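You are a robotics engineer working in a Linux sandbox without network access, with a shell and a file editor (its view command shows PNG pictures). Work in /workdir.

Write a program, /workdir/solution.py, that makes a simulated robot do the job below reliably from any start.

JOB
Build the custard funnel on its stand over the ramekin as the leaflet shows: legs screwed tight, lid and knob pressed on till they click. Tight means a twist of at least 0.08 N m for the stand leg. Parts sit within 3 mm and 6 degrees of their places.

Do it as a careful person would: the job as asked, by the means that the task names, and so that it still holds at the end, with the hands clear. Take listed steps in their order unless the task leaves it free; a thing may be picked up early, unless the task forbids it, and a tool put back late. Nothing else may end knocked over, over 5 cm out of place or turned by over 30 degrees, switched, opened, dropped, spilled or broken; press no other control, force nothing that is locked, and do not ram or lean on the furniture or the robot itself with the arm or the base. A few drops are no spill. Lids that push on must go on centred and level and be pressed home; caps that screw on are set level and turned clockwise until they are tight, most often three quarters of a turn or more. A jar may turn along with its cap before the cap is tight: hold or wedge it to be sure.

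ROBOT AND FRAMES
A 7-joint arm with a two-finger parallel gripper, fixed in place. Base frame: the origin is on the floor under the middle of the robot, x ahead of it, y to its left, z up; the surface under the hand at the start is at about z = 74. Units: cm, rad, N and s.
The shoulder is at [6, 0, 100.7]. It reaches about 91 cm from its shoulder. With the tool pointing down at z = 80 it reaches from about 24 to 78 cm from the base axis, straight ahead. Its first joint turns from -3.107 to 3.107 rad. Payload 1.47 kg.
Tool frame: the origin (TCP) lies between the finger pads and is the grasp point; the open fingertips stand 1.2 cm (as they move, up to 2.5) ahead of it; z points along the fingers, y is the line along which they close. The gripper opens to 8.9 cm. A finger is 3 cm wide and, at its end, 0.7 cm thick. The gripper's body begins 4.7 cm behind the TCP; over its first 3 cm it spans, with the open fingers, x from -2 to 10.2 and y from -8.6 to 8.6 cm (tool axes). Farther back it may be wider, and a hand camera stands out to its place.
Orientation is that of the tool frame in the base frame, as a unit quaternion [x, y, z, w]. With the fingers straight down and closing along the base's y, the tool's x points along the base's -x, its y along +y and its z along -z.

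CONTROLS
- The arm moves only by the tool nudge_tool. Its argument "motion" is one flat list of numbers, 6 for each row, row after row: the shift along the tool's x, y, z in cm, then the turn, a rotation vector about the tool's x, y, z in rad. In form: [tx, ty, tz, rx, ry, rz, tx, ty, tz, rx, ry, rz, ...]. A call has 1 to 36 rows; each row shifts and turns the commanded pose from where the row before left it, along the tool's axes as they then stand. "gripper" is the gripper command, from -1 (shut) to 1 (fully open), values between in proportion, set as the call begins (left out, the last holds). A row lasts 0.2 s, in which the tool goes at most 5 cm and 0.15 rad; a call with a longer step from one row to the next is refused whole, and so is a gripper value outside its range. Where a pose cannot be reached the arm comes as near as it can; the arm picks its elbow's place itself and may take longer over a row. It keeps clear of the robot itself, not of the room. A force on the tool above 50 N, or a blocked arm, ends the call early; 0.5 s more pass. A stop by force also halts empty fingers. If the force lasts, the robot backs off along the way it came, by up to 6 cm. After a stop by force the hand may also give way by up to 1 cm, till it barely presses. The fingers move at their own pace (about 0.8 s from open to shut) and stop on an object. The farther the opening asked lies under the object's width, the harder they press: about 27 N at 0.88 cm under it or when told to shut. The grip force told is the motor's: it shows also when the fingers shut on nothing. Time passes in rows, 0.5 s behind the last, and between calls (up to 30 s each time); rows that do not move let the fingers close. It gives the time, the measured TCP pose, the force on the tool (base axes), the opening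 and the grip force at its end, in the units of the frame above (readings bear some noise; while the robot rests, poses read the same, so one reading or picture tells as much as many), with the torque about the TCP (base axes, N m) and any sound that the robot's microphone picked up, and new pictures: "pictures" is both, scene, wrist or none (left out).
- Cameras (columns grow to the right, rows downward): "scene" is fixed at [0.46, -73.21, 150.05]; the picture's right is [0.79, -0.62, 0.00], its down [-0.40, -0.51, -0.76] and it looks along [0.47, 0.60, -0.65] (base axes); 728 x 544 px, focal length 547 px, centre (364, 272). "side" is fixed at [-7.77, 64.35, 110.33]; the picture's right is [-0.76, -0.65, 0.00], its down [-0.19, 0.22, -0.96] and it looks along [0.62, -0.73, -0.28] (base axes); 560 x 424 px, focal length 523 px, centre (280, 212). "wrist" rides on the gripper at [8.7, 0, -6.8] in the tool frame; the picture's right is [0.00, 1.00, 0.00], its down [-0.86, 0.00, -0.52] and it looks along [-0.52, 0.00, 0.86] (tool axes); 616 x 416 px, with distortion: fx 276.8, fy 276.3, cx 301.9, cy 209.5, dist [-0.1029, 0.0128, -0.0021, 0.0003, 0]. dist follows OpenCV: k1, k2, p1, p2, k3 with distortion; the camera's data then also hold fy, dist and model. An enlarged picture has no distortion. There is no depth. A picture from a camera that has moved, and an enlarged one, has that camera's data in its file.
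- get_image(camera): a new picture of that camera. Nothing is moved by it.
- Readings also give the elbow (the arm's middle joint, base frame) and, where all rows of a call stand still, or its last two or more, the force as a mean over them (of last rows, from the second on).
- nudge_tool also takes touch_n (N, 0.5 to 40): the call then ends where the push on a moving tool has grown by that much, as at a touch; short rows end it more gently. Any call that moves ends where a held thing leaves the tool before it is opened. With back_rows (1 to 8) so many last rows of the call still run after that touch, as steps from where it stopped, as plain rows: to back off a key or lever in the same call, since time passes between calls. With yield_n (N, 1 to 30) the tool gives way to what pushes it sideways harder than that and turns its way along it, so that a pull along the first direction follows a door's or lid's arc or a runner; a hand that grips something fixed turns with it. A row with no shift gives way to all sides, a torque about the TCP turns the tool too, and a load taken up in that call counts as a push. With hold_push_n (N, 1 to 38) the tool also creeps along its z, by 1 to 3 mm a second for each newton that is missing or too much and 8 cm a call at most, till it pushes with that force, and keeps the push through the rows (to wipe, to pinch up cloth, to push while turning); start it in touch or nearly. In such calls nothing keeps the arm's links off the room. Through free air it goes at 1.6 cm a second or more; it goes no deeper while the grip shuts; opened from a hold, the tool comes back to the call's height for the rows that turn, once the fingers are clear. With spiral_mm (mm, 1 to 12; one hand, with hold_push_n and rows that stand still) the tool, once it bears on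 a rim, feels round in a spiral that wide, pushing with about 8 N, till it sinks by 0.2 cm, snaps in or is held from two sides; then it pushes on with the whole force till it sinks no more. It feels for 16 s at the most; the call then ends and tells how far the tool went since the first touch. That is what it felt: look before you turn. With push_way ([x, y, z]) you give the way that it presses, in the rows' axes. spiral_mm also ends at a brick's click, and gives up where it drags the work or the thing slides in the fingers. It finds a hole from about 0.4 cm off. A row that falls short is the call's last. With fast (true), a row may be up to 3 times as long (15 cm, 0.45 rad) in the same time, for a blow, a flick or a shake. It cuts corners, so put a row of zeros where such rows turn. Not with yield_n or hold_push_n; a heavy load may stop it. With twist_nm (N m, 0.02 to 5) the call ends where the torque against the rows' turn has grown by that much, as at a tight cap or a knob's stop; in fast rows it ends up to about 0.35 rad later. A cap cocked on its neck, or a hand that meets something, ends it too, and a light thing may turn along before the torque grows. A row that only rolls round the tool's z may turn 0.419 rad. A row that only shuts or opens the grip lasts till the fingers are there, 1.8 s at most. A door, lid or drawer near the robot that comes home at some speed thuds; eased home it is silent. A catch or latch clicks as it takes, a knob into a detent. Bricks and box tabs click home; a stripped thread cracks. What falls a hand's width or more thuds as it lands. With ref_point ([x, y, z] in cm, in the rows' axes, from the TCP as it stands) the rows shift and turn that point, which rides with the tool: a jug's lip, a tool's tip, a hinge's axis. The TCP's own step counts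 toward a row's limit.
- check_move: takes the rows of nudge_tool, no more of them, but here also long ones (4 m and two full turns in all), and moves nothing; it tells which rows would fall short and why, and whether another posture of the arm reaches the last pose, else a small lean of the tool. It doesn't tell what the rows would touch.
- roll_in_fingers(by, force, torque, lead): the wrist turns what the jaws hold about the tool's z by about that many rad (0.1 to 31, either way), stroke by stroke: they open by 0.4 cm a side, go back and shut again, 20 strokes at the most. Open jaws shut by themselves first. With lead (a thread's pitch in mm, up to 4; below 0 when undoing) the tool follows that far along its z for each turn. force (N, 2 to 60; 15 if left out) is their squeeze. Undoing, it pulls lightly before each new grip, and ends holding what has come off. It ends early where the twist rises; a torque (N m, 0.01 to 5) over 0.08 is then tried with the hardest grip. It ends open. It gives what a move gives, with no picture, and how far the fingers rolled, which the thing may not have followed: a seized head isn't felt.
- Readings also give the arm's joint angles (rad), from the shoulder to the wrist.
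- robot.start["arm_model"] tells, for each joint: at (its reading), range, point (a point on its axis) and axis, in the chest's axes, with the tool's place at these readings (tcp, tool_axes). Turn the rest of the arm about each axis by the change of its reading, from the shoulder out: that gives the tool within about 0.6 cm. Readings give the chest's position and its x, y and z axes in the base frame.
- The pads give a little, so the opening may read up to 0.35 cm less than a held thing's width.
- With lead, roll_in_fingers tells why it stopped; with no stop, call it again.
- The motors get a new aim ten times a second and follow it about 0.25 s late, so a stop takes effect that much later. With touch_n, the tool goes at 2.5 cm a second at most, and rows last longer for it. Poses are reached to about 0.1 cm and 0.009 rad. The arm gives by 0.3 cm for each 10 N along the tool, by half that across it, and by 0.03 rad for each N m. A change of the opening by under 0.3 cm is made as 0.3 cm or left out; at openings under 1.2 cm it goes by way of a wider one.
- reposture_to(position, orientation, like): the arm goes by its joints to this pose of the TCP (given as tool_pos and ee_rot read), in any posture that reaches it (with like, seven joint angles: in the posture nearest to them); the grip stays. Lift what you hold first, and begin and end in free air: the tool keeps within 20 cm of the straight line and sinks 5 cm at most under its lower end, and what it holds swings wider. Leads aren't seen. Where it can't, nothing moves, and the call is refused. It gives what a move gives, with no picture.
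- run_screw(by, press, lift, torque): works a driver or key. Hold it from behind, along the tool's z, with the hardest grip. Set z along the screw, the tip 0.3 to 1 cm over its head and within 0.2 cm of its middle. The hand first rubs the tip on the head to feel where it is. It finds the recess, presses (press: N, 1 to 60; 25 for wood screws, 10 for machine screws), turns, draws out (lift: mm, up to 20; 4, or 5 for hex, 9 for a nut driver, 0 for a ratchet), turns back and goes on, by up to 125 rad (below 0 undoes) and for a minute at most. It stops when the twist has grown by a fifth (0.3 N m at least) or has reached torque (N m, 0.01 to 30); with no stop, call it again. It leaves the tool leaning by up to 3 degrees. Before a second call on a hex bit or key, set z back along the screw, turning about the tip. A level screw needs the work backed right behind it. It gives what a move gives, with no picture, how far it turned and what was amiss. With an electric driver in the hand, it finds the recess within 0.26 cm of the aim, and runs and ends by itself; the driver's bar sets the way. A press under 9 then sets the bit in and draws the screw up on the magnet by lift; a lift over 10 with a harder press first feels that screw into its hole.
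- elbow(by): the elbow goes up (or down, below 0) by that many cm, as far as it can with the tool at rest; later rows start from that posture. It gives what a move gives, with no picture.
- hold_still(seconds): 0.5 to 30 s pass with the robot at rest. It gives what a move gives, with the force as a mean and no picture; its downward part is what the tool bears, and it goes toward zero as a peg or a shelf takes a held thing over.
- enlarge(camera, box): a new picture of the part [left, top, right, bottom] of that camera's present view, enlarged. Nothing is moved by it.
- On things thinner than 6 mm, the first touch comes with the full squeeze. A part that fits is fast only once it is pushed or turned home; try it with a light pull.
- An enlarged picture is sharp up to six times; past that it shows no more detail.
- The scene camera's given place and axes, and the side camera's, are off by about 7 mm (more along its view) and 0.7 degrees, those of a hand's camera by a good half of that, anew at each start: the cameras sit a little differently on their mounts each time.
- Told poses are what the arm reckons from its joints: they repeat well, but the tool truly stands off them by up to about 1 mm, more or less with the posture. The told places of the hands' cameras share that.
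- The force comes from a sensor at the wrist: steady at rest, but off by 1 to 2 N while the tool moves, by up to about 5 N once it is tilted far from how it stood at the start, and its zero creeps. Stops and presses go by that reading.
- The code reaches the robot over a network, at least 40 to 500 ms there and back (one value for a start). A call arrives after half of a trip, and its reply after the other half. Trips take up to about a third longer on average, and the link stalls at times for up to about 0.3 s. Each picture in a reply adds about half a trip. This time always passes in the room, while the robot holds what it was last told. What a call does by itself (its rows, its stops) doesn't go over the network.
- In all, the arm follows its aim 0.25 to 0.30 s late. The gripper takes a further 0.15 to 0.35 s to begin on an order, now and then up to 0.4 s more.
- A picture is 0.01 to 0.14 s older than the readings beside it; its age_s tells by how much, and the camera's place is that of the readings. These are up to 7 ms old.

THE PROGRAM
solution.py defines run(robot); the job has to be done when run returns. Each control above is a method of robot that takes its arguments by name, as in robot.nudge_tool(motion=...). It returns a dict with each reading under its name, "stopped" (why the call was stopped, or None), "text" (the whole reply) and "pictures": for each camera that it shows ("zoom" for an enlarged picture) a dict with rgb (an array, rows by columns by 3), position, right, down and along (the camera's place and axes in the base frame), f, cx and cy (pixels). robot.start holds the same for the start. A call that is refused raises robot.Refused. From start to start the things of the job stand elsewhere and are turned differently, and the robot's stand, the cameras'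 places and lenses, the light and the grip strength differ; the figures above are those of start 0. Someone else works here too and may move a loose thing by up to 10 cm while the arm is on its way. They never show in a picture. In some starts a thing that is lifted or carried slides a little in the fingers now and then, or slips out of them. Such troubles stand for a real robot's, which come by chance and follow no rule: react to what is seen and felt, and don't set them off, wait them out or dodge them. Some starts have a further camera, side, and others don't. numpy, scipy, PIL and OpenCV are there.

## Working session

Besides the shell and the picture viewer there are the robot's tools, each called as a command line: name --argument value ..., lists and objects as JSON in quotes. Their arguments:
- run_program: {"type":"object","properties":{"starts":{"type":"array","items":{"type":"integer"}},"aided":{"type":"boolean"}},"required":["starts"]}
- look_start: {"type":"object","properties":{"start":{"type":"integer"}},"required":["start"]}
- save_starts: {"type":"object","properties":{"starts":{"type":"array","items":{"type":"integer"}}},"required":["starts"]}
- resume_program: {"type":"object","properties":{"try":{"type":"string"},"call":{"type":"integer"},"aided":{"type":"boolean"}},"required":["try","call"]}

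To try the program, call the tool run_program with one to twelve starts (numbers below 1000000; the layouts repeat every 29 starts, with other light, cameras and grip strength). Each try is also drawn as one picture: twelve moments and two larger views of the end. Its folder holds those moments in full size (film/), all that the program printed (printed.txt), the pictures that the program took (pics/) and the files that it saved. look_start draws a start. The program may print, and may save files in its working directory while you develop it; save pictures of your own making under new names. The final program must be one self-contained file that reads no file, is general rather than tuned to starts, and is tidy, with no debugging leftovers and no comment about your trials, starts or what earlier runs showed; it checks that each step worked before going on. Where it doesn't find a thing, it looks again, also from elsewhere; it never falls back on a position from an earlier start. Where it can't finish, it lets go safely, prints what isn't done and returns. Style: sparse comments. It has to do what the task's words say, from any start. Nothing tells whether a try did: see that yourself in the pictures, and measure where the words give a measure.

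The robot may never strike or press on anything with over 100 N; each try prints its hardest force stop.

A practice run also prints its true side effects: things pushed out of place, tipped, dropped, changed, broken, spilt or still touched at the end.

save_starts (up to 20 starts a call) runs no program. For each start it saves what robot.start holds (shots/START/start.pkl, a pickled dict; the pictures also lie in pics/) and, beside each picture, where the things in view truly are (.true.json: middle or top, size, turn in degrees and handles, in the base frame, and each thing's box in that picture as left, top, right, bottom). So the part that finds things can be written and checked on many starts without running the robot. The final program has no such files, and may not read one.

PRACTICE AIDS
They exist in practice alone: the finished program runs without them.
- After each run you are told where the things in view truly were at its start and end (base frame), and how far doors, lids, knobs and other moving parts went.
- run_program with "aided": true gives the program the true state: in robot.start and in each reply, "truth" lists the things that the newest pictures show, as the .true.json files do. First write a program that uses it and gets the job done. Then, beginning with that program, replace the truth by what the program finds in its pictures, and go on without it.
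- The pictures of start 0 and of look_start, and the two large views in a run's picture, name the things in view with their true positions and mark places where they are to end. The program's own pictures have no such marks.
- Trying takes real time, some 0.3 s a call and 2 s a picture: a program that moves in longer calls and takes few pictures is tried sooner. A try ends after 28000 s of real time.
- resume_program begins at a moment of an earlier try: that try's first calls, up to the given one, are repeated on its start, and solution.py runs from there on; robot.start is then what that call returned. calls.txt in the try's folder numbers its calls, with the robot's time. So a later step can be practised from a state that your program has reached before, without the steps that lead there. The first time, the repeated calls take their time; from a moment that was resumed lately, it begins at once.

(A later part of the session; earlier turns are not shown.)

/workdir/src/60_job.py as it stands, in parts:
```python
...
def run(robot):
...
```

run_program --starts '[200,201,202,203,204,205,206,207,208,209,210,211]'

```text
start 200: the program ran to its end; ended at 969 s after 444 calls; force stops 0; side effects: none; picture: runs/031_start200/film.png
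truly, at the start (base frame, cm): stand foot middle [46.0, -18.9, 75.1], turned -24.0 degrees; orange ramekin middle [35.4, 0.2, 77.3], turned 2.0 degrees; stand ring middle [43.3, 16.5, 76.3], turned -89.0 degrees; steel funnel middle [50.1, 1.4, 80.8], turned -89.0 degrees; plunger middle [56.8, -37.5, 82.4], turned -90.0 degrees; strainer disc middle [37.6, -39.5, 76.6], turned 129.0 degrees; coil spring middle [45.4, -49.6, 76.5], turned 14.0 degrees; spring collar middle [56.8, -50.5, 76.1], turned -90.0 degrees; finger bar middle [48.3, -48.5, 76.2], turned -90.0 degrees; stand leg middle [57.2, 21.8, 82.7], turned -89.0 degrees; stand leg middle [57.3, 15.8, 82.7], turned -89.0 degrees; stand leg middle [57.4, 9.8, 82.7], turned -89.0 degrees; funnel lid middle [30.2, -53.5, 76.1], turned -1.0 degrees; plunger knob middle [65.2, -50.5, 75.5], turned -58.0 degrees; funnel stand board middle [45.9, 10.1, 76.7], turned -89.0 degrees
truly, at the end (base frame, cm): stand foot middle [45.9, -18.9, 75.1], turned -25.0 degrees; orange ramekin middle [45.9, -18.8, 77.6], turned 5.0 degrees; stand ring middle [46.5, -19.6, 89.8], turned -145.0 degrees; steel funnel middle [46.0, -18.8, 86.6], turned -92.0 degrees; plunger middle [46.0, -18.8, 88.6], turned -92.0 degrees; strainer disc middle [46.0, -18.8, 90.0], turned 171.0 degrees; coil spring middle [46.0, -18.8, 89.6], turned -10.0 degrees; spring collar middle [46.0, -18.9, 91.6], turned -85.0 degrees; finger bar middle [46.0, -18.9, 94.4], turned 96.0 degrees; stand leg middle [49.7, -24.3, 83.1], turned 21.0 degrees; stand leg middle [39.3, -19.5, 83.1], turned 24.0 degrees; stand leg middle [48.7, -12.9, 83.1], turned 38.0 degrees; funnel lid middle [46.0, -18.8, 92.7], turned 44.0 degrees; plunger knob middle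 [46.0, -18.8, 96.4], turned -37.0 degrees; funnel stand board middle [45.9, 10.1, 76.7], turned -89.0 degrees; funnel leaflet middle [78.5, -18.9, 87.3], turned -95.0 degrees
The funnel is built.

start 201: the program ran to its end; ended at 1182 s after 454 calls; force stops 0; side effects: none; picture: runs/031_start201/film.png
truly, at the start (base frame, cm): stand foot middle [48.3, 34.7, 75.1], turned -64.0 degrees; orange ramekin middle [26.0, 35.7, 77.3], turned -128.0 degrees; stand ring middle [19.7, 53.5, 76.3], turned -45.0 degrees; steel funnel middle [35.2, 47.3, 80.8], turned -45.0 degrees; plunger middle [67.4, 26.5, 82.4], turned -47.0 degrees; strainer disc middle [46.3, 10.8, 76.6], turned -64.0 degrees; coil spring middle [75.0, 7.7, 76.5], turned 78.0 degrees; spring collar middle [76.3, 17.0, 76.1], turned -47.0 degrees; finger bar middle [68.7, 12.7, 76.2], turned -47.0 degrees; stand leg middle [26.2, 67.0, 82.7], turned -45.0 degrees; stand leg middle [30.4, 62.7, 82.7], turned -45.0 degrees; stand leg middle [34.6, 58.5, 82.7], turned -45.0 degrees; funnel lid middle [87.7, 15.2, 75.8], turned 94.0 degrees; plunger knob middle [78.8, 27.1, 75.5], turned -97.0 degrees; funnel stand board middle [26.1, 50.7, 76.7], turned -45.0 degrees; funnel leaflet middle [62.5, 56.1, 87.3], turned -44.0 degrees
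truly, at the end (base frame, cm): stand foot middle [48.2, 34.6, 75.1], turned -63.0 degrees; orange ramekin middle [48.2, 34.6, 77.6], turned -120.0 degrees; stand ring middle [49.1, 35.1, 89.8], turned -63.0 degrees; steel funnel middle [48.3, 34.7, 86.6], turned -87.0 degrees; plunger middle [48.3, 34.6, 88.6], turned -42.0 degrees; strainer disc middle [48.3, 34.7, 90.0], turned -42.0 degrees; coil spring middle [48.3, 34.6, 89.6], turned 100.0 degrees; spring collar middle [48.2, 34.6, 91.6], turned -28.0 degrees; finger bar middle [48.3, 34.7, 94.4], turned 116.0 degrees; stand leg middle [47.8, 28.0, 83.1], turned 89.0 degrees; stand leg middle [42.7, 38.3, 83.1], turned 108.0 degrees; stand leg middle [54.1, 37.6, 83.1], turned 86.0 degrees; funnel lid middle [48.3, 34.7, 92.7], turned 68.0 degrees; plunger knob middle [48.3, 34.6, 96.4], turned -75.0 degrees; funnel leaflet middle [62.5, 56.1, 87.3], turned -44.0 degrees; funnel stand board middle [26.1, 50.7, 76.7], turned -45.0 degrees
The funnel is built.

start 202: the program ran to its end; ended at 1010 s after 450 calls; force stops 0; side effects: none; picture: runs/031_start202/film.png
truly, at the start (base frame, cm): stand foot middle [43.7, -16.2, 75.1], turned -79.0 degrees; orange ramekin middle [30.4, 2.5, 77.3], turned -39.0 degrees; stand ring middle [37.9, 19.2, 76.3], turned -93.0 degrees; steel funnel middle [43.7, 3.6, 80.8], turned -93.0 degrees; plunger middle [51.4, -32.4, 82.4], turned -90.0 degrees; strainer disc middle [33.7, -32.7, 76.6], turned -56.0 degrees; coil spring middle [39.4, -54.8, 76.5], turned -1.0 degrees; spring collar middle [51.3, -45.4, 76.1], turned -90.0 degrees; finger bar middle [42.8, -43.3, 76.2], turned -90.0 degrees; stand leg middle [52.2, 23.5, 82.7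], turned -93.0 degrees; stand leg middle [51.9, 17.6, 82.7], turned -93.0 degrees; stand leg middle [51.6, 11.6, 82.7], turned -93.0 degrees; funnel lid middle [26.0, -50.1, 76.1], turned -14.0 degrees; plunger knob middle [54.0, -58.0, 76.4], turned -67.0 degrees; funnel stand board middle [40.2, 12.6, 76.7], turned -93.0 degrees
truly, at the end (base frame, cm): stand foot middle [43.5, -16.1, 75.1], turned -79.0 degrees; orange ramekin middle [43.5, -16.0, 77.6], turned -98.0 degrees; stand ring middle [43.3, -17.1, 89.8], turned 161.0 degrees; steel funnel middle [43.6, -16.3, 86.6], turned -131.0 degrees; plunger middle [43.6, -16.2, 88.6], turned -57.0 degrees; strainer disc middle [43.6, -16.2, 90.0], turned -22.0 degrees; coil spring middle [43.6, -16.2, 89.6], turned 60.0 degrees; spring collar middle [43.5, -16.2, 91.6], turned -84.0 degrees; finger bar middle [43.6, -16.3, 94.4], turned -79.0 degrees; stand leg middle [41.4, -22.4, 83.1], turned 19.0 degrees; stand leg middle [39.2, -11.1, 83.1], turned 41.0 degrees; stand leg middle [50.0, -14.9, 83.1], turned 41.0 degrees; funnel lid middle [43.6, -16.3, 92.7], turned 51.0 degrees; plunger knob middle [43.5, -16.2, 96.4], turned 4.0 degrees; funnel stand board middle [40.2, 12.6, 76.7], turned -93.0 degrees; funnel leaflet middle [70.6, -27.2, 87.3], turned -99.0 degrees
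The funnel is built.

start 203: the program ran to its end; ended at 1059 s after 453 calls; force stops 0; side effects: none; picture: runs/031_start203/film.png
truly, at the start (base frame, cm): stand foot middle [47.8, -10.4, 75.1], turned -81.0 degrees; orange ramekin middle [36.6, 9.4, 77.3], turned 161.0 degrees; stand ring middle [42.3, 26.3, 76.3], turned -87.0 degrees; steel funnel middle [49.6, 11.3, 80.8], turned -87.0 degrees; plunger middle [56.8, -27.5, 82.4], turned -90.0 degrees; strainer disc middle [30.6, -27.1, 76.6], turned 51.0 degrees; coil spring middle [51.9, -48.8, 76.5], turned 110.0 degrees; spring collar middle [56.8, -40.5, 76.1], turned -90.0 degrees; finger bar middle [48.3, -38.5, 76.2], turned -90.0 degrees; stand leg middle [56.1, 31.9, 82.7], turned -87.0 degrees; stand leg middle [56.4, 25.9, 82.7], turned -87.0 degrees; stand leg middle [56.7, 19.9, 82.7], turned -87.0 degrees; funnel lid middle [44.3, -53.8, 76.1], turned 7.0 degrees; plunger knob middle [41.1, -35.0, 76.4], turned -78.0 degrees; funnel valve board middle [45.3, -38.5, 75.6], turned -90.0 degrees; funnel leaflet middle [76.5, -15.4, 87.3], turned -97.0 degrees
truly, at the end (base frame, cm): stand foot middle [47.7, -10.4, 75.1], turned -81.0 degrees; orange ramekin middle [47.7, -10.4, 77.6], turned 102.0 degrees; stand ring middle [47.4, -11.3, 89.8], turned 159.0 degrees; steel funnel middle [47.8, -10.5, 86.6], turned -107.0 degrees; plunger middle [47.8, -10.5, 88.6], turned -83.0 degrees; strainer disc middle [47.8, -10.5, 90.0], turned 81.0 degrees; coil spring middle [47.8, -10.6, 89.6], turned 151.0 degrees; spring collar middle [47.8, -10.4, 91.6], turned -85.0 degrees; finger bar middle [47.8, -10.5, 94.4], turned -82.0 degrees; stand leg middle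 [45.4, -16.6, 83.1], turned 17.0 degrees; stand leg middle [43.5, -5.3, 83.1], turned 39.0 degrees; stand leg middle [54.2, -9.4, 83.1], turned 39.0 degrees; funnel lid middle [47.8, -10.5, 92.7], turned 33.0 degrees; plunger knob middle [47.8, -10.5, 96.4], turned -51.0 degrees; funnel stand board middle [45.2, 19.9, 76.7], turned -87.0 degrees; funnel leaflet middle [76.5, -15.4, 87.3], turned -97.0 degrees
The funnel is built.

start 204: the program ran to its end; ended at 991 s after 450 calls; force stops 0; side effects: none; picture: runs/031_start204/film.png
truly, at the start (base frame, cm): stand foot middle [37.4, 38.5, 75.1], turned 10.0 degrees; orange ramekin middle [16.9, 46.0, 77.3], turned -45.0 degrees; stand ring middle [11.2, 62.2, 76.3], turned -45.0 degrees; steel funnel middle [26.7, 56.0, 80.8], turned -45.0 degrees; plunger middle [59.6, 34.9, 82.4], turned -45.0 degrees; strainer disc middle [53.7, 29.3, 76.6], turned 165.0 degrees; coil spring middle [73.2, 12.9, 76.5], turned 96.0 degrees; spring collar middle [68.8, 25.7, 76.1], turned -45.0 degrees; finger bar middle [61.4, 21.1, 76.2], turned -45.0 degrees; stand leg middle [17.6, 75.7, 82.7], turned -45.0 degrees; stand leg middle [21.9, 71.4, 82.7], turned -45.0 degrees; stand leg middle [26.1, 67.2, 82.7], turned -45.0 degrees; funnel lid middle [62.8, 3.8, 76.1], turned 150.0 degrees; plunger knob middle [67.9, 32.7, 76.4], turned -2.0 degrees; funnel stand board middle [17.6, 59.4, 76.7], turned -45.0 degrees
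truly, at the end (base frame, cm): stand foot middle [37.2, 38.5, 75.1], turned 10.0 degrees; orange ramekin middle [37.2, 38.5, 77.6], turned -81.0 degrees; stand ring middle [37.1, 39.4, 89.8], turned 10.0 degrees; steel funnel middle [37.3, 38.4, 86.6], turned -85.0 degrees; plunger middle [37.3, 38.4, 88.6], turned -15.0 degrees; strainer disc middle [37.2, 38.4, 90.0], turned 175.0 degrees; finger bar middle [37.3, 38.4, 94.4], turned 131.0 degrees; stand leg middle [43.4, 36.2, 83.1], turned 47.0 degrees; stand leg middle [32.2, 34.2, 83.1], turned 49.0 degrees; stand leg middle [36.1, 45.0, 83.1], turned 123.0 degrees; funnel lid middle [37.3, 38.4, 92.7], turned -180.0 degrees; plunger knob middle [37.3, 38.4, 96.4], turned 7.0 degrees; funnel stand board middle [17.6, 59.4, 76.7], turned -45.0 degrees
The funnel is built.

start 205: the program ran to its end; ended at 1028 s after 469 calls; force stops 0; side effects: none; picture: runs/031_start205/film.png
truly, at the start (base frame, cm): stand foot middle [54.0, -2.4, 75.1], turned -98.0 degrees; orange ramekin middle [40.9, 14.8, 77.3], turned -87.0 degrees; stand ring middle [47.4, 30.7, 76.3], turned -87.0 degrees; steel funnel middle [54.9, 15.8, 80.8], turned -87.0 degrees; plunger middle [60.2, -21.5, 82.4], turned -84.0 degrees; strainer disc middle [42.9, -23.3, 76.6], turned 80.0 degrees; coil spring middle [51.4, -47.8, 76.5], turned 178.0 degrees; spring collar middle [61.5, -34.4, 76.1], turned -84.0 degrees; finger bar middle [52.9, -33.3, 76.2], turned -84.0 degrees; stand leg middle [61.1, 36.5, 82.7], turned -87.0 degrees; stand leg middle [61.5, 30.5, 82.7], turned -87.0 degrees; stand leg middle [61.9, 24.5, 82.7], turned -87.0 degrees; funnel lid middle [37.2, -45.1, 76.1], turned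 -21.0 degrees; plunger knob middle [64.8, -38.2, 76.4], turned -163.0 degrees; funnel valve board middle [49.9, -33.6, 75.6], turned -84.0 degrees
truly, at the end (base frame, cm): stand foot middle [54.1, -2.3, 75.1], turned -98.0 degrees; orange ramekin middle [54.1, -2.4, 77.6], turned 173.0 degrees; stand ring middle [55.1, -2.5, 89.8], turned -98.0 degrees; steel funnel middle [54.1, -2.3, 86.6], turned -119.0 degrees; plunger middle [54.1, -2.4, 88.6], turned -74.0 degrees; strainer disc middle [54.1, -2.3, 90.0], turned 113.0 degrees; coil spring middle [54.2, -2.3, 89.6], turned 173.0 degrees; finger bar middle [54.1, -2.4, 94.4], turned 81.0 degrees; stand leg middle [50.0, -7.5, 83.1], turned 42.0 degrees; stand leg middle [51.7, 3.8, 83.1], turned 68.0 degrees; stand leg middle [60.6, -3.3, 83.1], turned 54.0 degrees; funnel lid middle [54.1, -2.3, 92.7], turned 43.0 degrees; plunger knob middle [54.1, -2.4, 96.4], turned -125.0 degrees; funnel leaflet middle [82.6, -9.7, 87.3], turned -86.0 degrees; funnel valve board middle [49.9, -33.6, 75.6], turned -84.0 degrees
spring: the way was cut short: stopped in row 16: the held thing left the tool; the commanded pose is now the measured one
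The funnel is built.

start 206: the program ran to its end; ended at 1052 s after 458 calls; force stops 0; side effects: none; picture: runs/031_start206/film.png
truly, at the start (base frame, cm): stand foot middle [39.6, -4.5, 75.1], turned -90.0 degrees; orange ramekin middle [32.6, 12.5, 77.3], turned 161.0 degrees; stand ring middle [43.1, 28.1, 76.3], turned -89.0 degrees; steel funnel middle [50.0, 13.0, 80.8], turned -89.0 degrees; plunger middle [57.1, -20.9, 82.4], turned -92.0 degrees; strainer disc middle [32.8, -25.3, 76.6], turned -163.0 degrees; coil spring middle [62.5, -42.6, 74.6], turned -92.0 degrees; spring collar middle [56.6, -33.9, 76.1], turned -92.0 degrees; finger bar middle [48.2, -31.5, 76.2], turned -92.0 degrees; stand leg middle [57.1, 33.5, 82.7], turned -89.0 degrees; stand leg middle [57.2, 27.5, 82.7], turned -89.0 degrees; stand leg middle [57.3, 21.5, 82.7], turned -89.0 degrees; funnel lid middle [51.3, -42.8, 76.1], turned 175.0 degrees; plunger knob middle [64.8, -40.1, 75.5], turned -178.0 degrees; funnel stand board middle [45.8, 21.7, 76.7], turned -89.0 degrees
truly, at the end (base frame, cm): stand foot middle [39.6, -4.5, 75.1], turned -90.0 degrees; orange ramekin middle [39.6, -4.5, 77.6], turned 117.0 degrees; stand ring middle [40.6, -4.4, 89.8], turned -90.0 degrees; steel funnel middle [39.6, -4.5, 86.6], turned -116.0 degrees; plunger middle [39.6, -4.5, 88.6], turned -93.0 degrees; strainer disc middle [39.6, -4.5, 90.0], turned -127.0 degrees; spring collar middle [39.7, -4.5, 91.6], turned -72.0 degrees; finger bar middle [39.6, -4.5, 94.4], turned -89.0 degrees; stand leg middle [36.3, -10.2, 83.1], turned -12.0 degrees; stand leg middle [36.3, 1.2, 83.1], turned 53.0 degrees; stand leg middle [46.2, -4.4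, 83.1], turned 61.0 degrees; funnel lid middle [39.6, -4.5, 92.7], turned -169.0 degrees; plunger knob middle [39.6, -4.5, 96.4], turned -134.0 degrees; funnel stand board middle [45.8, 21.7, 76.7], turned -89.0 degrees
spring: the fingers met something
The funnel is built.

start 207: the program ran to its end; ended at 949 s after 445 calls; force stops 0; side effects: none; picture: runs/031_start207/film.png
truly, at the start (base frame, cm): stand foot middle [34.5, -18.5, 75.1], turned -170.0 degrees; orange ramekin middle [29.0, -0.1, 77.3], turned -91.0 degrees; stand ring middle [36.8, 15.2, 76.3], turned -91.0 degrees; steel funnel middle [43.0, -0.2, 80.8], turned -91.0 degrees; plunger middle [51.3, -37.9, 82.4], turned -90.0 degrees; strainer disc middle [40.9, -36.9, 76.6], turned 40.0 degrees; coil spring middle [38.5, -59.0, 76.5], turned 28.0 degrees; spring collar middle [51.3, -50.9, 76.1], turned -90.0 degrees; finger bar middle [42.8, -48.8, 76.2], turned -90.0 degrees; stand leg middle [50.9, 19.9, 82.7], turned -91.0 degrees; stand leg middle [50.8, 13.9, 82.7], turned -91.0 degrees; stand leg middle [50.6, 7.9, 82.7], turned -91.0 degrees; funnel lid middle [30.3, -58.0, 76.1], turned -105.0 degrees; plunger knob middle [27.9, -47.6, 76.4], turned -59.0 degrees; funnel valve board middle [39.8, -48.8, 75.6], turned -90.0 degrees
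truly, at the end (base frame, cm): stand foot middle [34.2, -18.5, 75.1], turned -172.0 degrees; orange ramekin middle [34.2, -18.5, 77.6], turned -94.0 degrees; stand ring middle [34.4, -19.5, 89.8], turned -171.0 degrees; steel funnel middle [34.2, -18.6, 86.6], turned -119.0 degrees; plunger middle [34.2, -18.6, 88.6], turned -101.0 degrees; strainer disc middle [34.2, -18.6, 90.0], turned 55.0 degrees; coil spring middle [34.2, -18.6, 89.6], turned 46.0 degrees; spring collar middle [34.1, -18.6, 91.6], turned -63.0 degrees; finger bar middle [34.1, -18.5, 94.4], turned -111.0 degrees; stand leg middle [35.2, -25.0, 83.1], turned 21.0 degrees; stand leg middle [28.1, -16.1, 83.1], turned 4.0 degrees; stand leg middle [39.4, -14.4, 83.1], turned 24.0 degrees; funnel lid middle [34.2, -18.6, 92.7], turned -63.0 degrees; plunger knob middle [34.2, -18.5, 96.4], turned -20.0 degrees; funnel stand board middle [39.2, 8.7, 76.7], turned -91.0 degrees
The funnel is built.

start 208: the program ran to its end; ended at 1025 s after 453 calls; force stops 0; side effects: none; picture: runs/031_start208/film.png
truly, at the start (base frame, cm): stand foot middle [39.3, -4.2, 75.1], turned -108.0 degrees; orange ramekin middle [25.2, 14.2, 77.3], turned 56.0 degrees; stand ring middle [37.7, 30.0, 76.3], turned -90.0 degrees; steel funnel middle [44.3, 14.7, 80.8], turned -90.0 degrees; plunger middle [51.4, -22.6, 82.4], turned -86.0 degrees; strainer disc middle [27.8, -25.1, 76.6], turned -28.0 degrees; coil spring middle [39.6, -30.5, 76.5], turned -86.0 degrees; spring collar middle [52.2, -35.6, 76.1], turned -86.0 degrees; finger bar middle [43.6, -34.1, 76.2], turned -86.0 degrees; stand leg middle [51.8, 35.0, 82.7], turned -90.0 degrees; stand leg middle [51.8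, 29.0, 82.7], turned -90.0 degrees; stand leg middle [51.8, 23.0, 82.7], turned -90.0 degrees; funnel lid middle [41.5, -45.3, 76.1], turned -86.0 degrees; plunger knob middle [55.6, -30.6, 76.4], turned -99.0 degrees; funnel leaflet middle [73.4, -9.0, 87.3], turned -95.0 degrees; funnel valve board middle [40.6, -34.3, 75.6], turned -86.0 degrees
truly, at the end (base frame, cm): stand foot middle [39.1, -4.3, 75.1], turned -106.0 degrees; orange ramekin middle [39.1, -4.4, 77.6], turned 42.0 degrees; stand ring middle [40.1, -4.6, 89.8], turned -106.0 degrees; steel funnel middle [39.1, -4.4, 86.6], turned -141.0 degrees; plunger middle [39.2, -4.4, 88.6], turned -73.0 degrees; strainer disc middle [39.1, -4.4, 90.0], turned -15.0 degrees; coil spring middle [39.1, -4.4, 89.6], turned -53.0 degrees; spring collar middle [39.1, -4.4, 91.6], turned -79.0 degrees; finger bar middle [39.2, -4.4, 94.4], turned 74.0 degrees; stand leg middle [45.4, -6.2, 83.1], turned -13.0 degrees; stand leg middle [34.3, -8.9, 83.1], turned -25.0 degrees; stand leg middle [37.5, 2.1, 83.1], turned 67.0 degrees; funnel lid middle [39.1, -4.4, 92.7], turned -52.0 degrees; plunger knob middle [39.2, -4.5, 96.4], turned -79.0 degrees; funnel stand board middle [40.3, 23.5, 76.7], turned -90.0 degrees
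The funnel is built.

start 209: the program ran to its end; ended at 932 s after 451 calls; force stops 0; side effects: none; picture: runs/031_start209/film.png
truly, at the start (base frame, cm): stand foot middle [41.8, -15.9, 75.1], turned -95.0 degrees; orange ramekin middle [27.6, 3.9, 77.3], turned 113.0 degrees; stand ring middle [38.3, 19.4, 76.3], turned -93.0 degrees; steel funnel middle [44.0, 3.8, 80.8], turned -93.0 degrees; plunger middle [51.1, -33.4, 82.4], turned -92.0 degrees; strainer disc middle [31.7, -31.6, 76.6], turned -77.0 degrees; coil spring middle [37.9, -39.9, 76.5], turned 52.0 degrees; spring collar middle [50.7, -46.4, 76.1], turned -92.0 degrees; finger bar middle [42.3, -44.2, 76.2], turned -92.0 degrees; stand leg middle [52.6, 23.6, 82.7], turned -93.0 degrees; stand leg middle [52.2, 17.6, 82.7], turned -93.0 degrees; stand leg middle [51.9, 11.6, 82.7], turned -93.0 degrees; funnel lid middle [29.1, -45.6, 76.1], turned 96.0 degrees; plunger knob middle [29.1, -54.4, 76.4], turned 122.0 degrees; funnel valve board middle [39.3, -44.1, 75.6], turned -92.0 degrees
truly, at the end (base frame, cm): stand foot middle [41.8, -15.9, 75.1], turned -95.0 degrees; orange ramekin middle [41.8, -15.9, 77.6], turned 84.0 degrees; stand ring middle [42.8, -16.0, 89.8], turned -95.0 degrees; steel funnel middle [41.9, -15.9, 86.6], turned -136.0 degrees; plunger middle [41.9, -15.9, 88.6], turned -90.0 degrees; strainer disc middle [41.9, -15.9, 90.0], turned -55.0 degrees; coil spring middle [41.9, -15.9, 89.6], turned 60.0 degrees; spring collar middle [41.9, -15.8, 91.6], turned -73.0 degrees; finger bar middle [41.9, -15.8, 94.4], turned -95.0 degrees; stand leg middle [38.0, -21.3, 83.1], turned -36.0 degrees; stand leg middle [39.1,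 -10.0, 83.1], turned 47.0 degrees; stand leg middle [48.4, -16.6, 83.1], turned 26.0 degrees; funnel lid middle [41.9, -15.9, 92.7], turned 145.0 degrees; plunger knob middle [41.9, -15.9, 96.4], turned 162.0 degrees; funnel leaflet middle [69.4, -13.4, 87.3], turned -91.0 degrees; funnel stand board middle [40.5, 12.8, 76.7], turned -93.0 degrees
The funnel is built.

start 210: the program ran to its end; ended at 949 s after 452 calls; force stops 0; side effects: none; picture: runs/031_start210/film.png
truly, at the start (base frame, cm): stand foot middle [40.1, -10.0, 75.1], turned -118.0 degrees; orange ramekin middle [27.4, 8.8, 77.3], turned 164.0 degrees; stand ring middle [37.0, 26.1, 76.3], turned -89.0 degrees; steel funnel middle [43.8, 10.9, 80.8], turned -89.0 degrees; plunger middle [51.8, -27.5, 82.4], turned -90.0 degrees; strainer disc middle [40.2, -28.9, 76.6], turned 177.0 degrees; coil spring middle [59.7, -36.9, 75.6], turned -178.0 degrees; spring collar middle [51.8, -40.5, 76.1], turned -90.0 degrees; finger bar middle [43.3, -38.5, 76.2], turned -90.0 degrees; stand leg middle [50.9, 31.4, 82.7], turned -89.0 degrees; stand leg middle [51.0, 25.4, 82.7], turned -89.0 degrees; stand leg middle [51.1, 19.4, 82.7], turned -89.0 degrees; funnel lid middle [29.0, -49.9, 76.1], turned -128.0 degrees; plunger knob middle [59.8, -47.7, 75.5], turned -14.0 degrees; funnel stand board middle [39.6, 19.6, 76.7], turned -89.0 degrees; funnel leaflet middle [69.1, -7.9, 87.3], turned -94.0 degrees
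truly, at the end (base frame, cm): stand foot middle [40.1, -10.0, 75.1], turned -118.0 degrees; orange ramekin middle [40.1, -10.0, 77.6], turned 140.0 degrees; stand ring middle [41.0, -10.4, 89.8], turned -118.0 degrees; steel funnel middle [40.2, -10.0, 86.6], turned -134.0 degrees; plunger middle [40.2, -9.9, 88.6], turned -66.0 degrees; strainer disc middle [40.2, -10.0, 90.0], turned -162.0 degrees; coil spring middle [40.3, -9.9, 89.6], turned -170.0 degrees; spring collar middle [40.3, -9.9, 91.6], turned -76.0 degrees; finger bar middle [40.3, -9.9, 94.4], turned 60.0 degrees; stand leg middle [45.9, -13.1, 83.1], turned -13.0 degrees; stand leg middle [34.5, -13.5, 83.1], turned 37.0 degrees; stand leg middle [39.9, -3.4, 83.1], turned 42.0 degrees; funnel lid middle [40.2, -10.0, 92.7], turned -78.0 degrees; plunger knob middle [40.2, -9.9, 96.4], turned -11.0 degrees; funnel valve board middle [40.3, -38.5, 75.6], turned -90.0 degrees; funnel leaflet middle [69.1, -7.9, 87.3], turned -94.0 degrees
The funnel is built.

start 211: the program ran to its end; ended at 1079 s after 470 calls; force stops 0; side effects: none; picture: runs/031_start211/film.png
truly, at the start (base frame, cm): stand foot middle [48.7, -10.7, 75.1], turned -112.0 degrees; orange ramekin middle [33.3, 9.7, 77.3], turned 35.0 degrees; stand ring middle [42.6, 24.9, 76.3], turned -91.0 degrees; steel funnel middle [48.7, 9.4, 80.8], turned -91.0 degrees; plunger middle [57.2, -30.0, 82.4], turned -93.0 degrees; strainer disc middle [32.9, -30.7, 76.6], turned 159.0 degrees; coil spring middle [51.1, -53.0, 76.5], turned -158.0 degrees; spring collar middle [56.5, -43.0, 76.1], turned -93.0 degrees; finger bar middle [48.1, -40.6, 76.2], turned -93.0 degrees; stand leg middle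 [56.7, 29.5, 82.7], turned -91.0 degrees; stand leg middle [56.6, 23.6, 82.7], turned -91.0 degrees; stand leg middle [56.4, 17.6, 82.7], turned -91.0 degrees; funnel lid middle [31.1, -46.9, 76.1], turned -2.0 degrees; plunger knob middle [68.8, -48.2, 75.2], turned -80.0 degrees; funnel stand board middle [45.0, 18.3, 76.7], turned -91.0 degrees
truly, at the end (base frame, cm): stand foot middle [48.6, -10.7, 75.1], turned -113.0 degrees; orange ramekin middle [48.5, -10.6, 77.6], turned -24.0 degrees; stand ring middle [49.5, -11.0, 89.8], turned -112.0 degrees; steel funnel middle [48.5, -10.7, 86.6], turned -106.0 degrees; plunger middle [48.6, -10.7, 88.6], turned -79.0 degrees; strainer disc middle [48.5, -10.7, 90.0], turned -151.0 degrees; coil spring middle [48.6, -10.6, 89.6], turned -83.0 degrees; spring collar middle [48.6, -10.7, 91.6], turned -72.0 degrees; finger bar middle [48.6, -10.7, 94.4], turned -52.0 degrees; stand leg middle [54.7, -13.2, 83.1], turned -7.0 degrees; stand leg middle [43.3, -14.7, 83.1], turned 47.0 degrees; stand leg middle [47.7, -4.1, 83.1], turned 39.0 degrees; funnel lid middle [48.5, -10.7, 92.7], turned 34.0 degrees; plunger knob middle [48.6, -10.7, 96.4], turned -89.0 degrees; funnel valve board middle [45.1, -40.5, 75.6], turned -93.0 degrees; funnel leaflet middle [78.4, -10.1, 87.3], turned -80.0 degrees
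spring: the way was cut short: stopped in row 19: the held thing left the tool; the commanded pose is now the measured one
spring: it needs another grip
The funnel is built.
```

View /workdir/runs/031_start204/film.png

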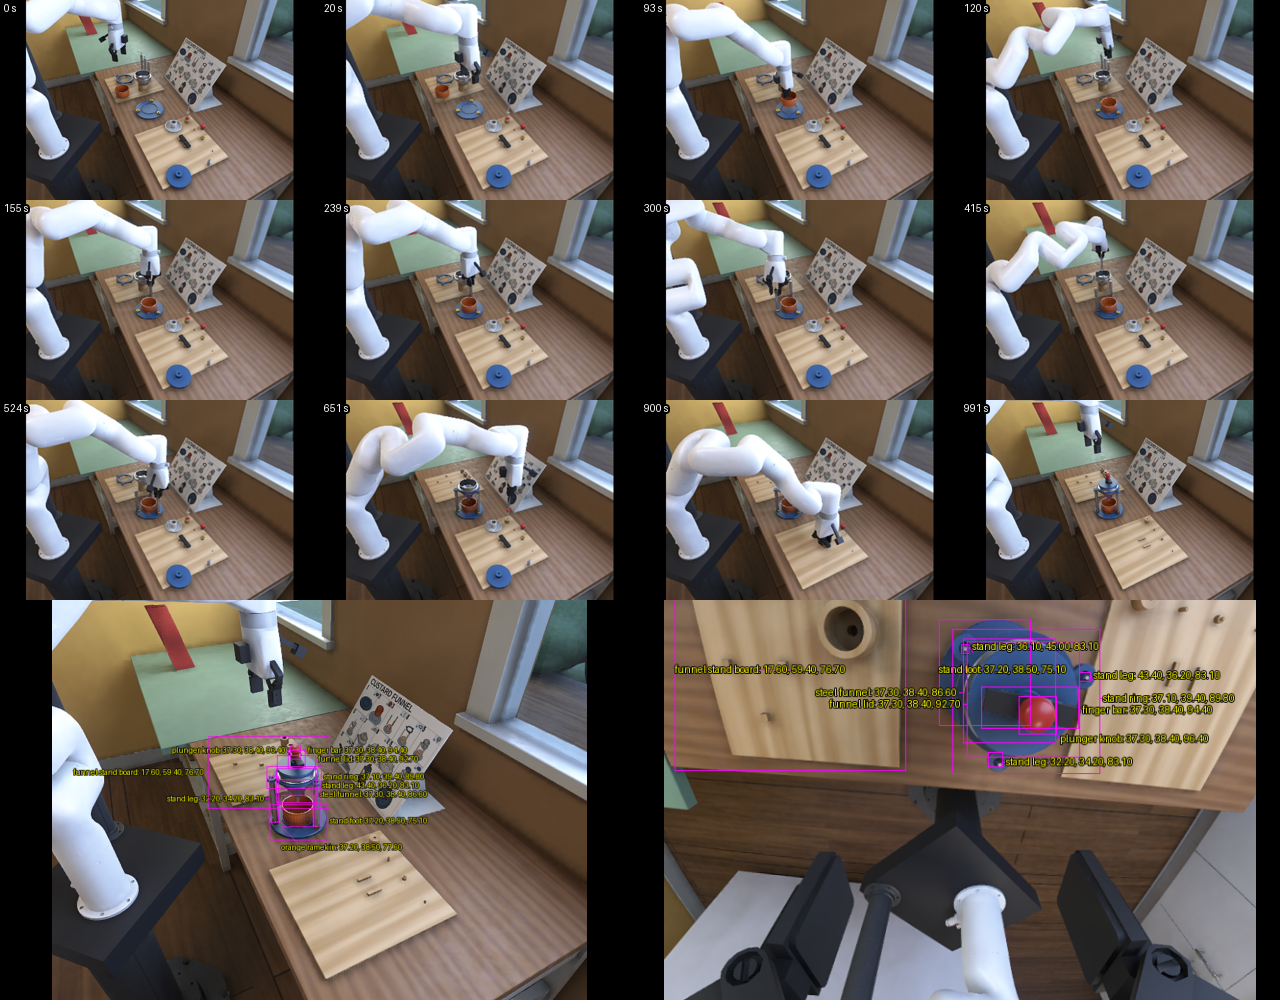

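```bash
cd /workdir && ls runs/031_start204 runs/031_start204/film && ls runs/031_start204/pics | tail -60 | tr '\n' ' ' && cat dev/mont.py && cat runs/031_start204/calls.txt | tail -12 | cut -c1-200
```

```text
runs/031_start204:
calls.txt
film
film.png
pics
printed.txt
solution.py

runs/031_start204/film:
00_0s.png
01_20s.png
02_93s.png
03_120s.png
04_155s.png
05_239s.png
06_300s.png
07_415s.png
08_524s.png
09_651s.png
10_900s.png
11_991s.png
407_zoom.json 407_zoom.png 409_zoom.json 409_zoom.png 411_zoom.json 411_zoom.png 413_zoom.json 413_zoom.png 420_zoom.json 420_zoom.png 421_zoom.json 421_zoom.png 423_zoom.json 423_zoom.png 424_zoom.json 424_zoom.png 432_zoom.json 432_zoom.png 434_zoom.json 434_zoom.png 436_zoom.json 436_zoom.png 438_zoom.json 438_zoom.png 440_zoom.json 440_zoom.png 447_zoom.json 447_zoom.png 448_zoom.json 448_zoom.png 450_zoom.json 450_zoom.png 451_zoom.json 451_zoom.png 457_zoom.json 457_zoom.png 459_zoom.json 459_zoom.png 461_zoom.json 461_zoom.png 463_zoom.json 463_zoom.png 465_zoom.json 465_zoom.png 472_zoom.json 472_zoom.png 473_zoom.json 473_zoom.png 475_zoom.json 475_zoom.png 476_zoom.json 476_zoom.png 491_zoom.json 491_zoom.png 493_zoom.json 493_zoom.png 495_zoom.json 495_zoom.png 497_zoom.json 497_zoom.png import sys
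from PIL import Image, ImageDraw
out,cols,scale=sys.argv[1],int(sys.argv[2]),float(sys.argv[3]); fs=sys.argv[4:]
ims=[Image.open(f).convert('RGB') for f in fs]
ims=[i.resize((int(i.width*scale),int(i.height*scale)),Image.LANCZOS) for i in ims]
w=max(i.width for i in ims); h=max(i.height for i in ims)
W=Image.new('RGB',(w*cols,h*((len(ims)+cols-1)//cols)))
for k,i in enumerate(ims):
    ImageDraw.Draw(i).text((3,3),'/'.join(fs[k].split('/')[-3:]).replace('/pics','').replace('.png',''),fill=(255,255,0))
    W.paste(i,((k%cols)*w,(k//cols)*h))
W.save(out)
439 980.0 s nudge_tool
440 981.5 s nudge_tool
441 982.5 s nudge_tool
442 984.0 s nudge_tool
443 984.1 s enlarge
444 985.8 s nudge_tool
445 985.9 s enlarge
446 987.2 s nudge_tool
447 987.3 s enlarge
448 989.2 s nudge_tool
449 989.3 s enlarge
450 991.0 s nudge_tool
```

```bash
cd /workdir && python3 - <<'E'
import glob,subprocess
fs=[]
for s in (204,205,206,211):
    p=sorted(glob.glob(f'runs/031_start{s}/pics/*_zoom.png'))
    # the last pictures: trim 2 (or more), knob 9, bar 9, lid 9, then the collar's check
    fs+= [p[i] for i in (-39,-31,-30,-1)]
subprocess.run(['python3','dev/mont.py','/tmp/m.png','4','0.55']+fs)
E
```

```text
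(no output)
```

View /tmp/m.png

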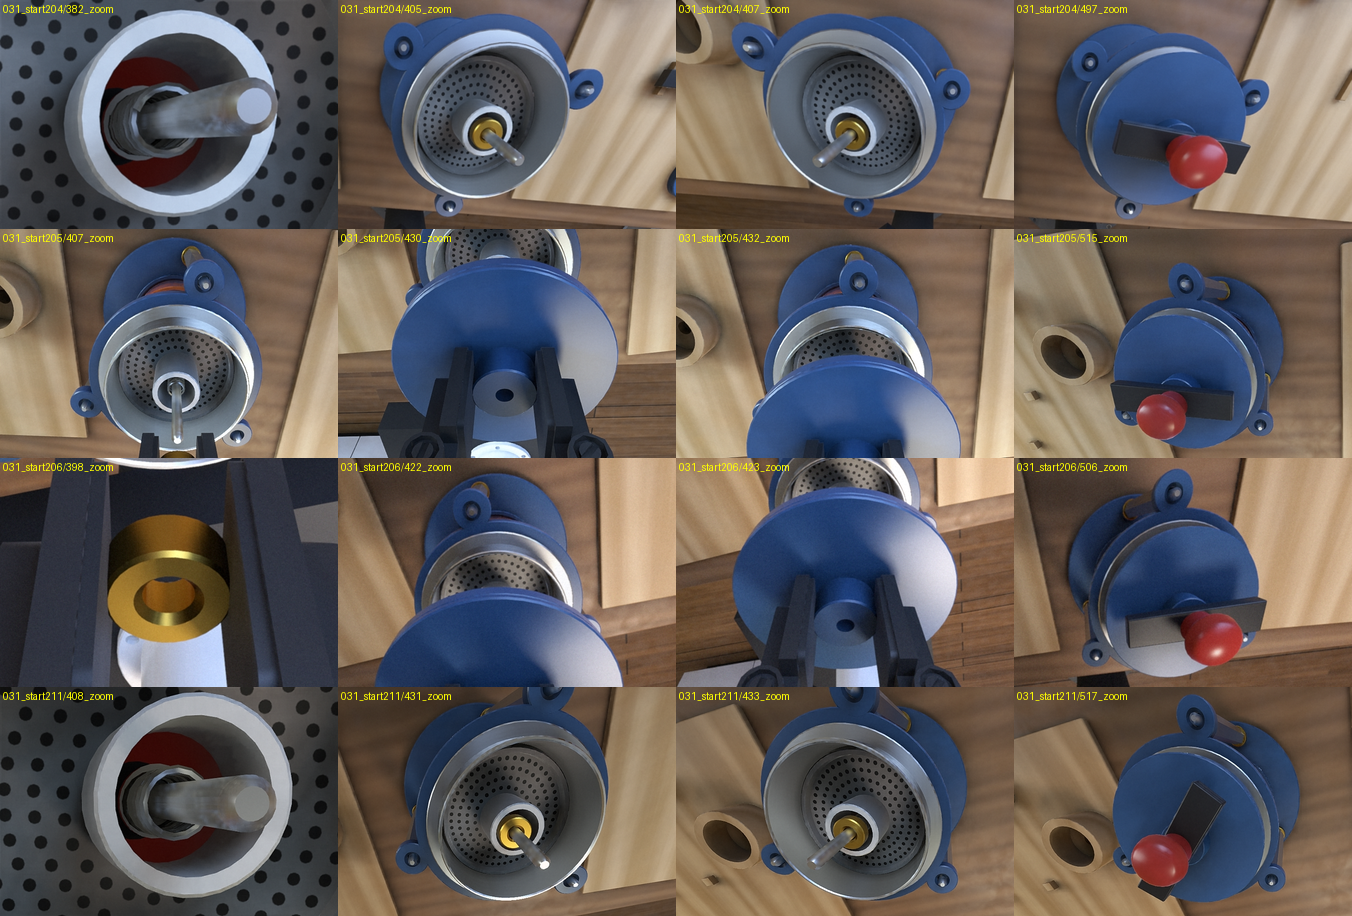

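```bash
cd /workdir && python3 - <<'E'
import glob,subprocess
fs=[]
for s in (205,206):
    p=sorted(glob.glob(f'runs/031_start{s}/pics/*_zoom.png'))
    fs+= [p[i] for i in (-46,-45,-37,-36)]
subprocess.run(['python3','dev/mont.py','/tmp/m.png','4','0.5']+fs)
E
```

```text
(no output)
```

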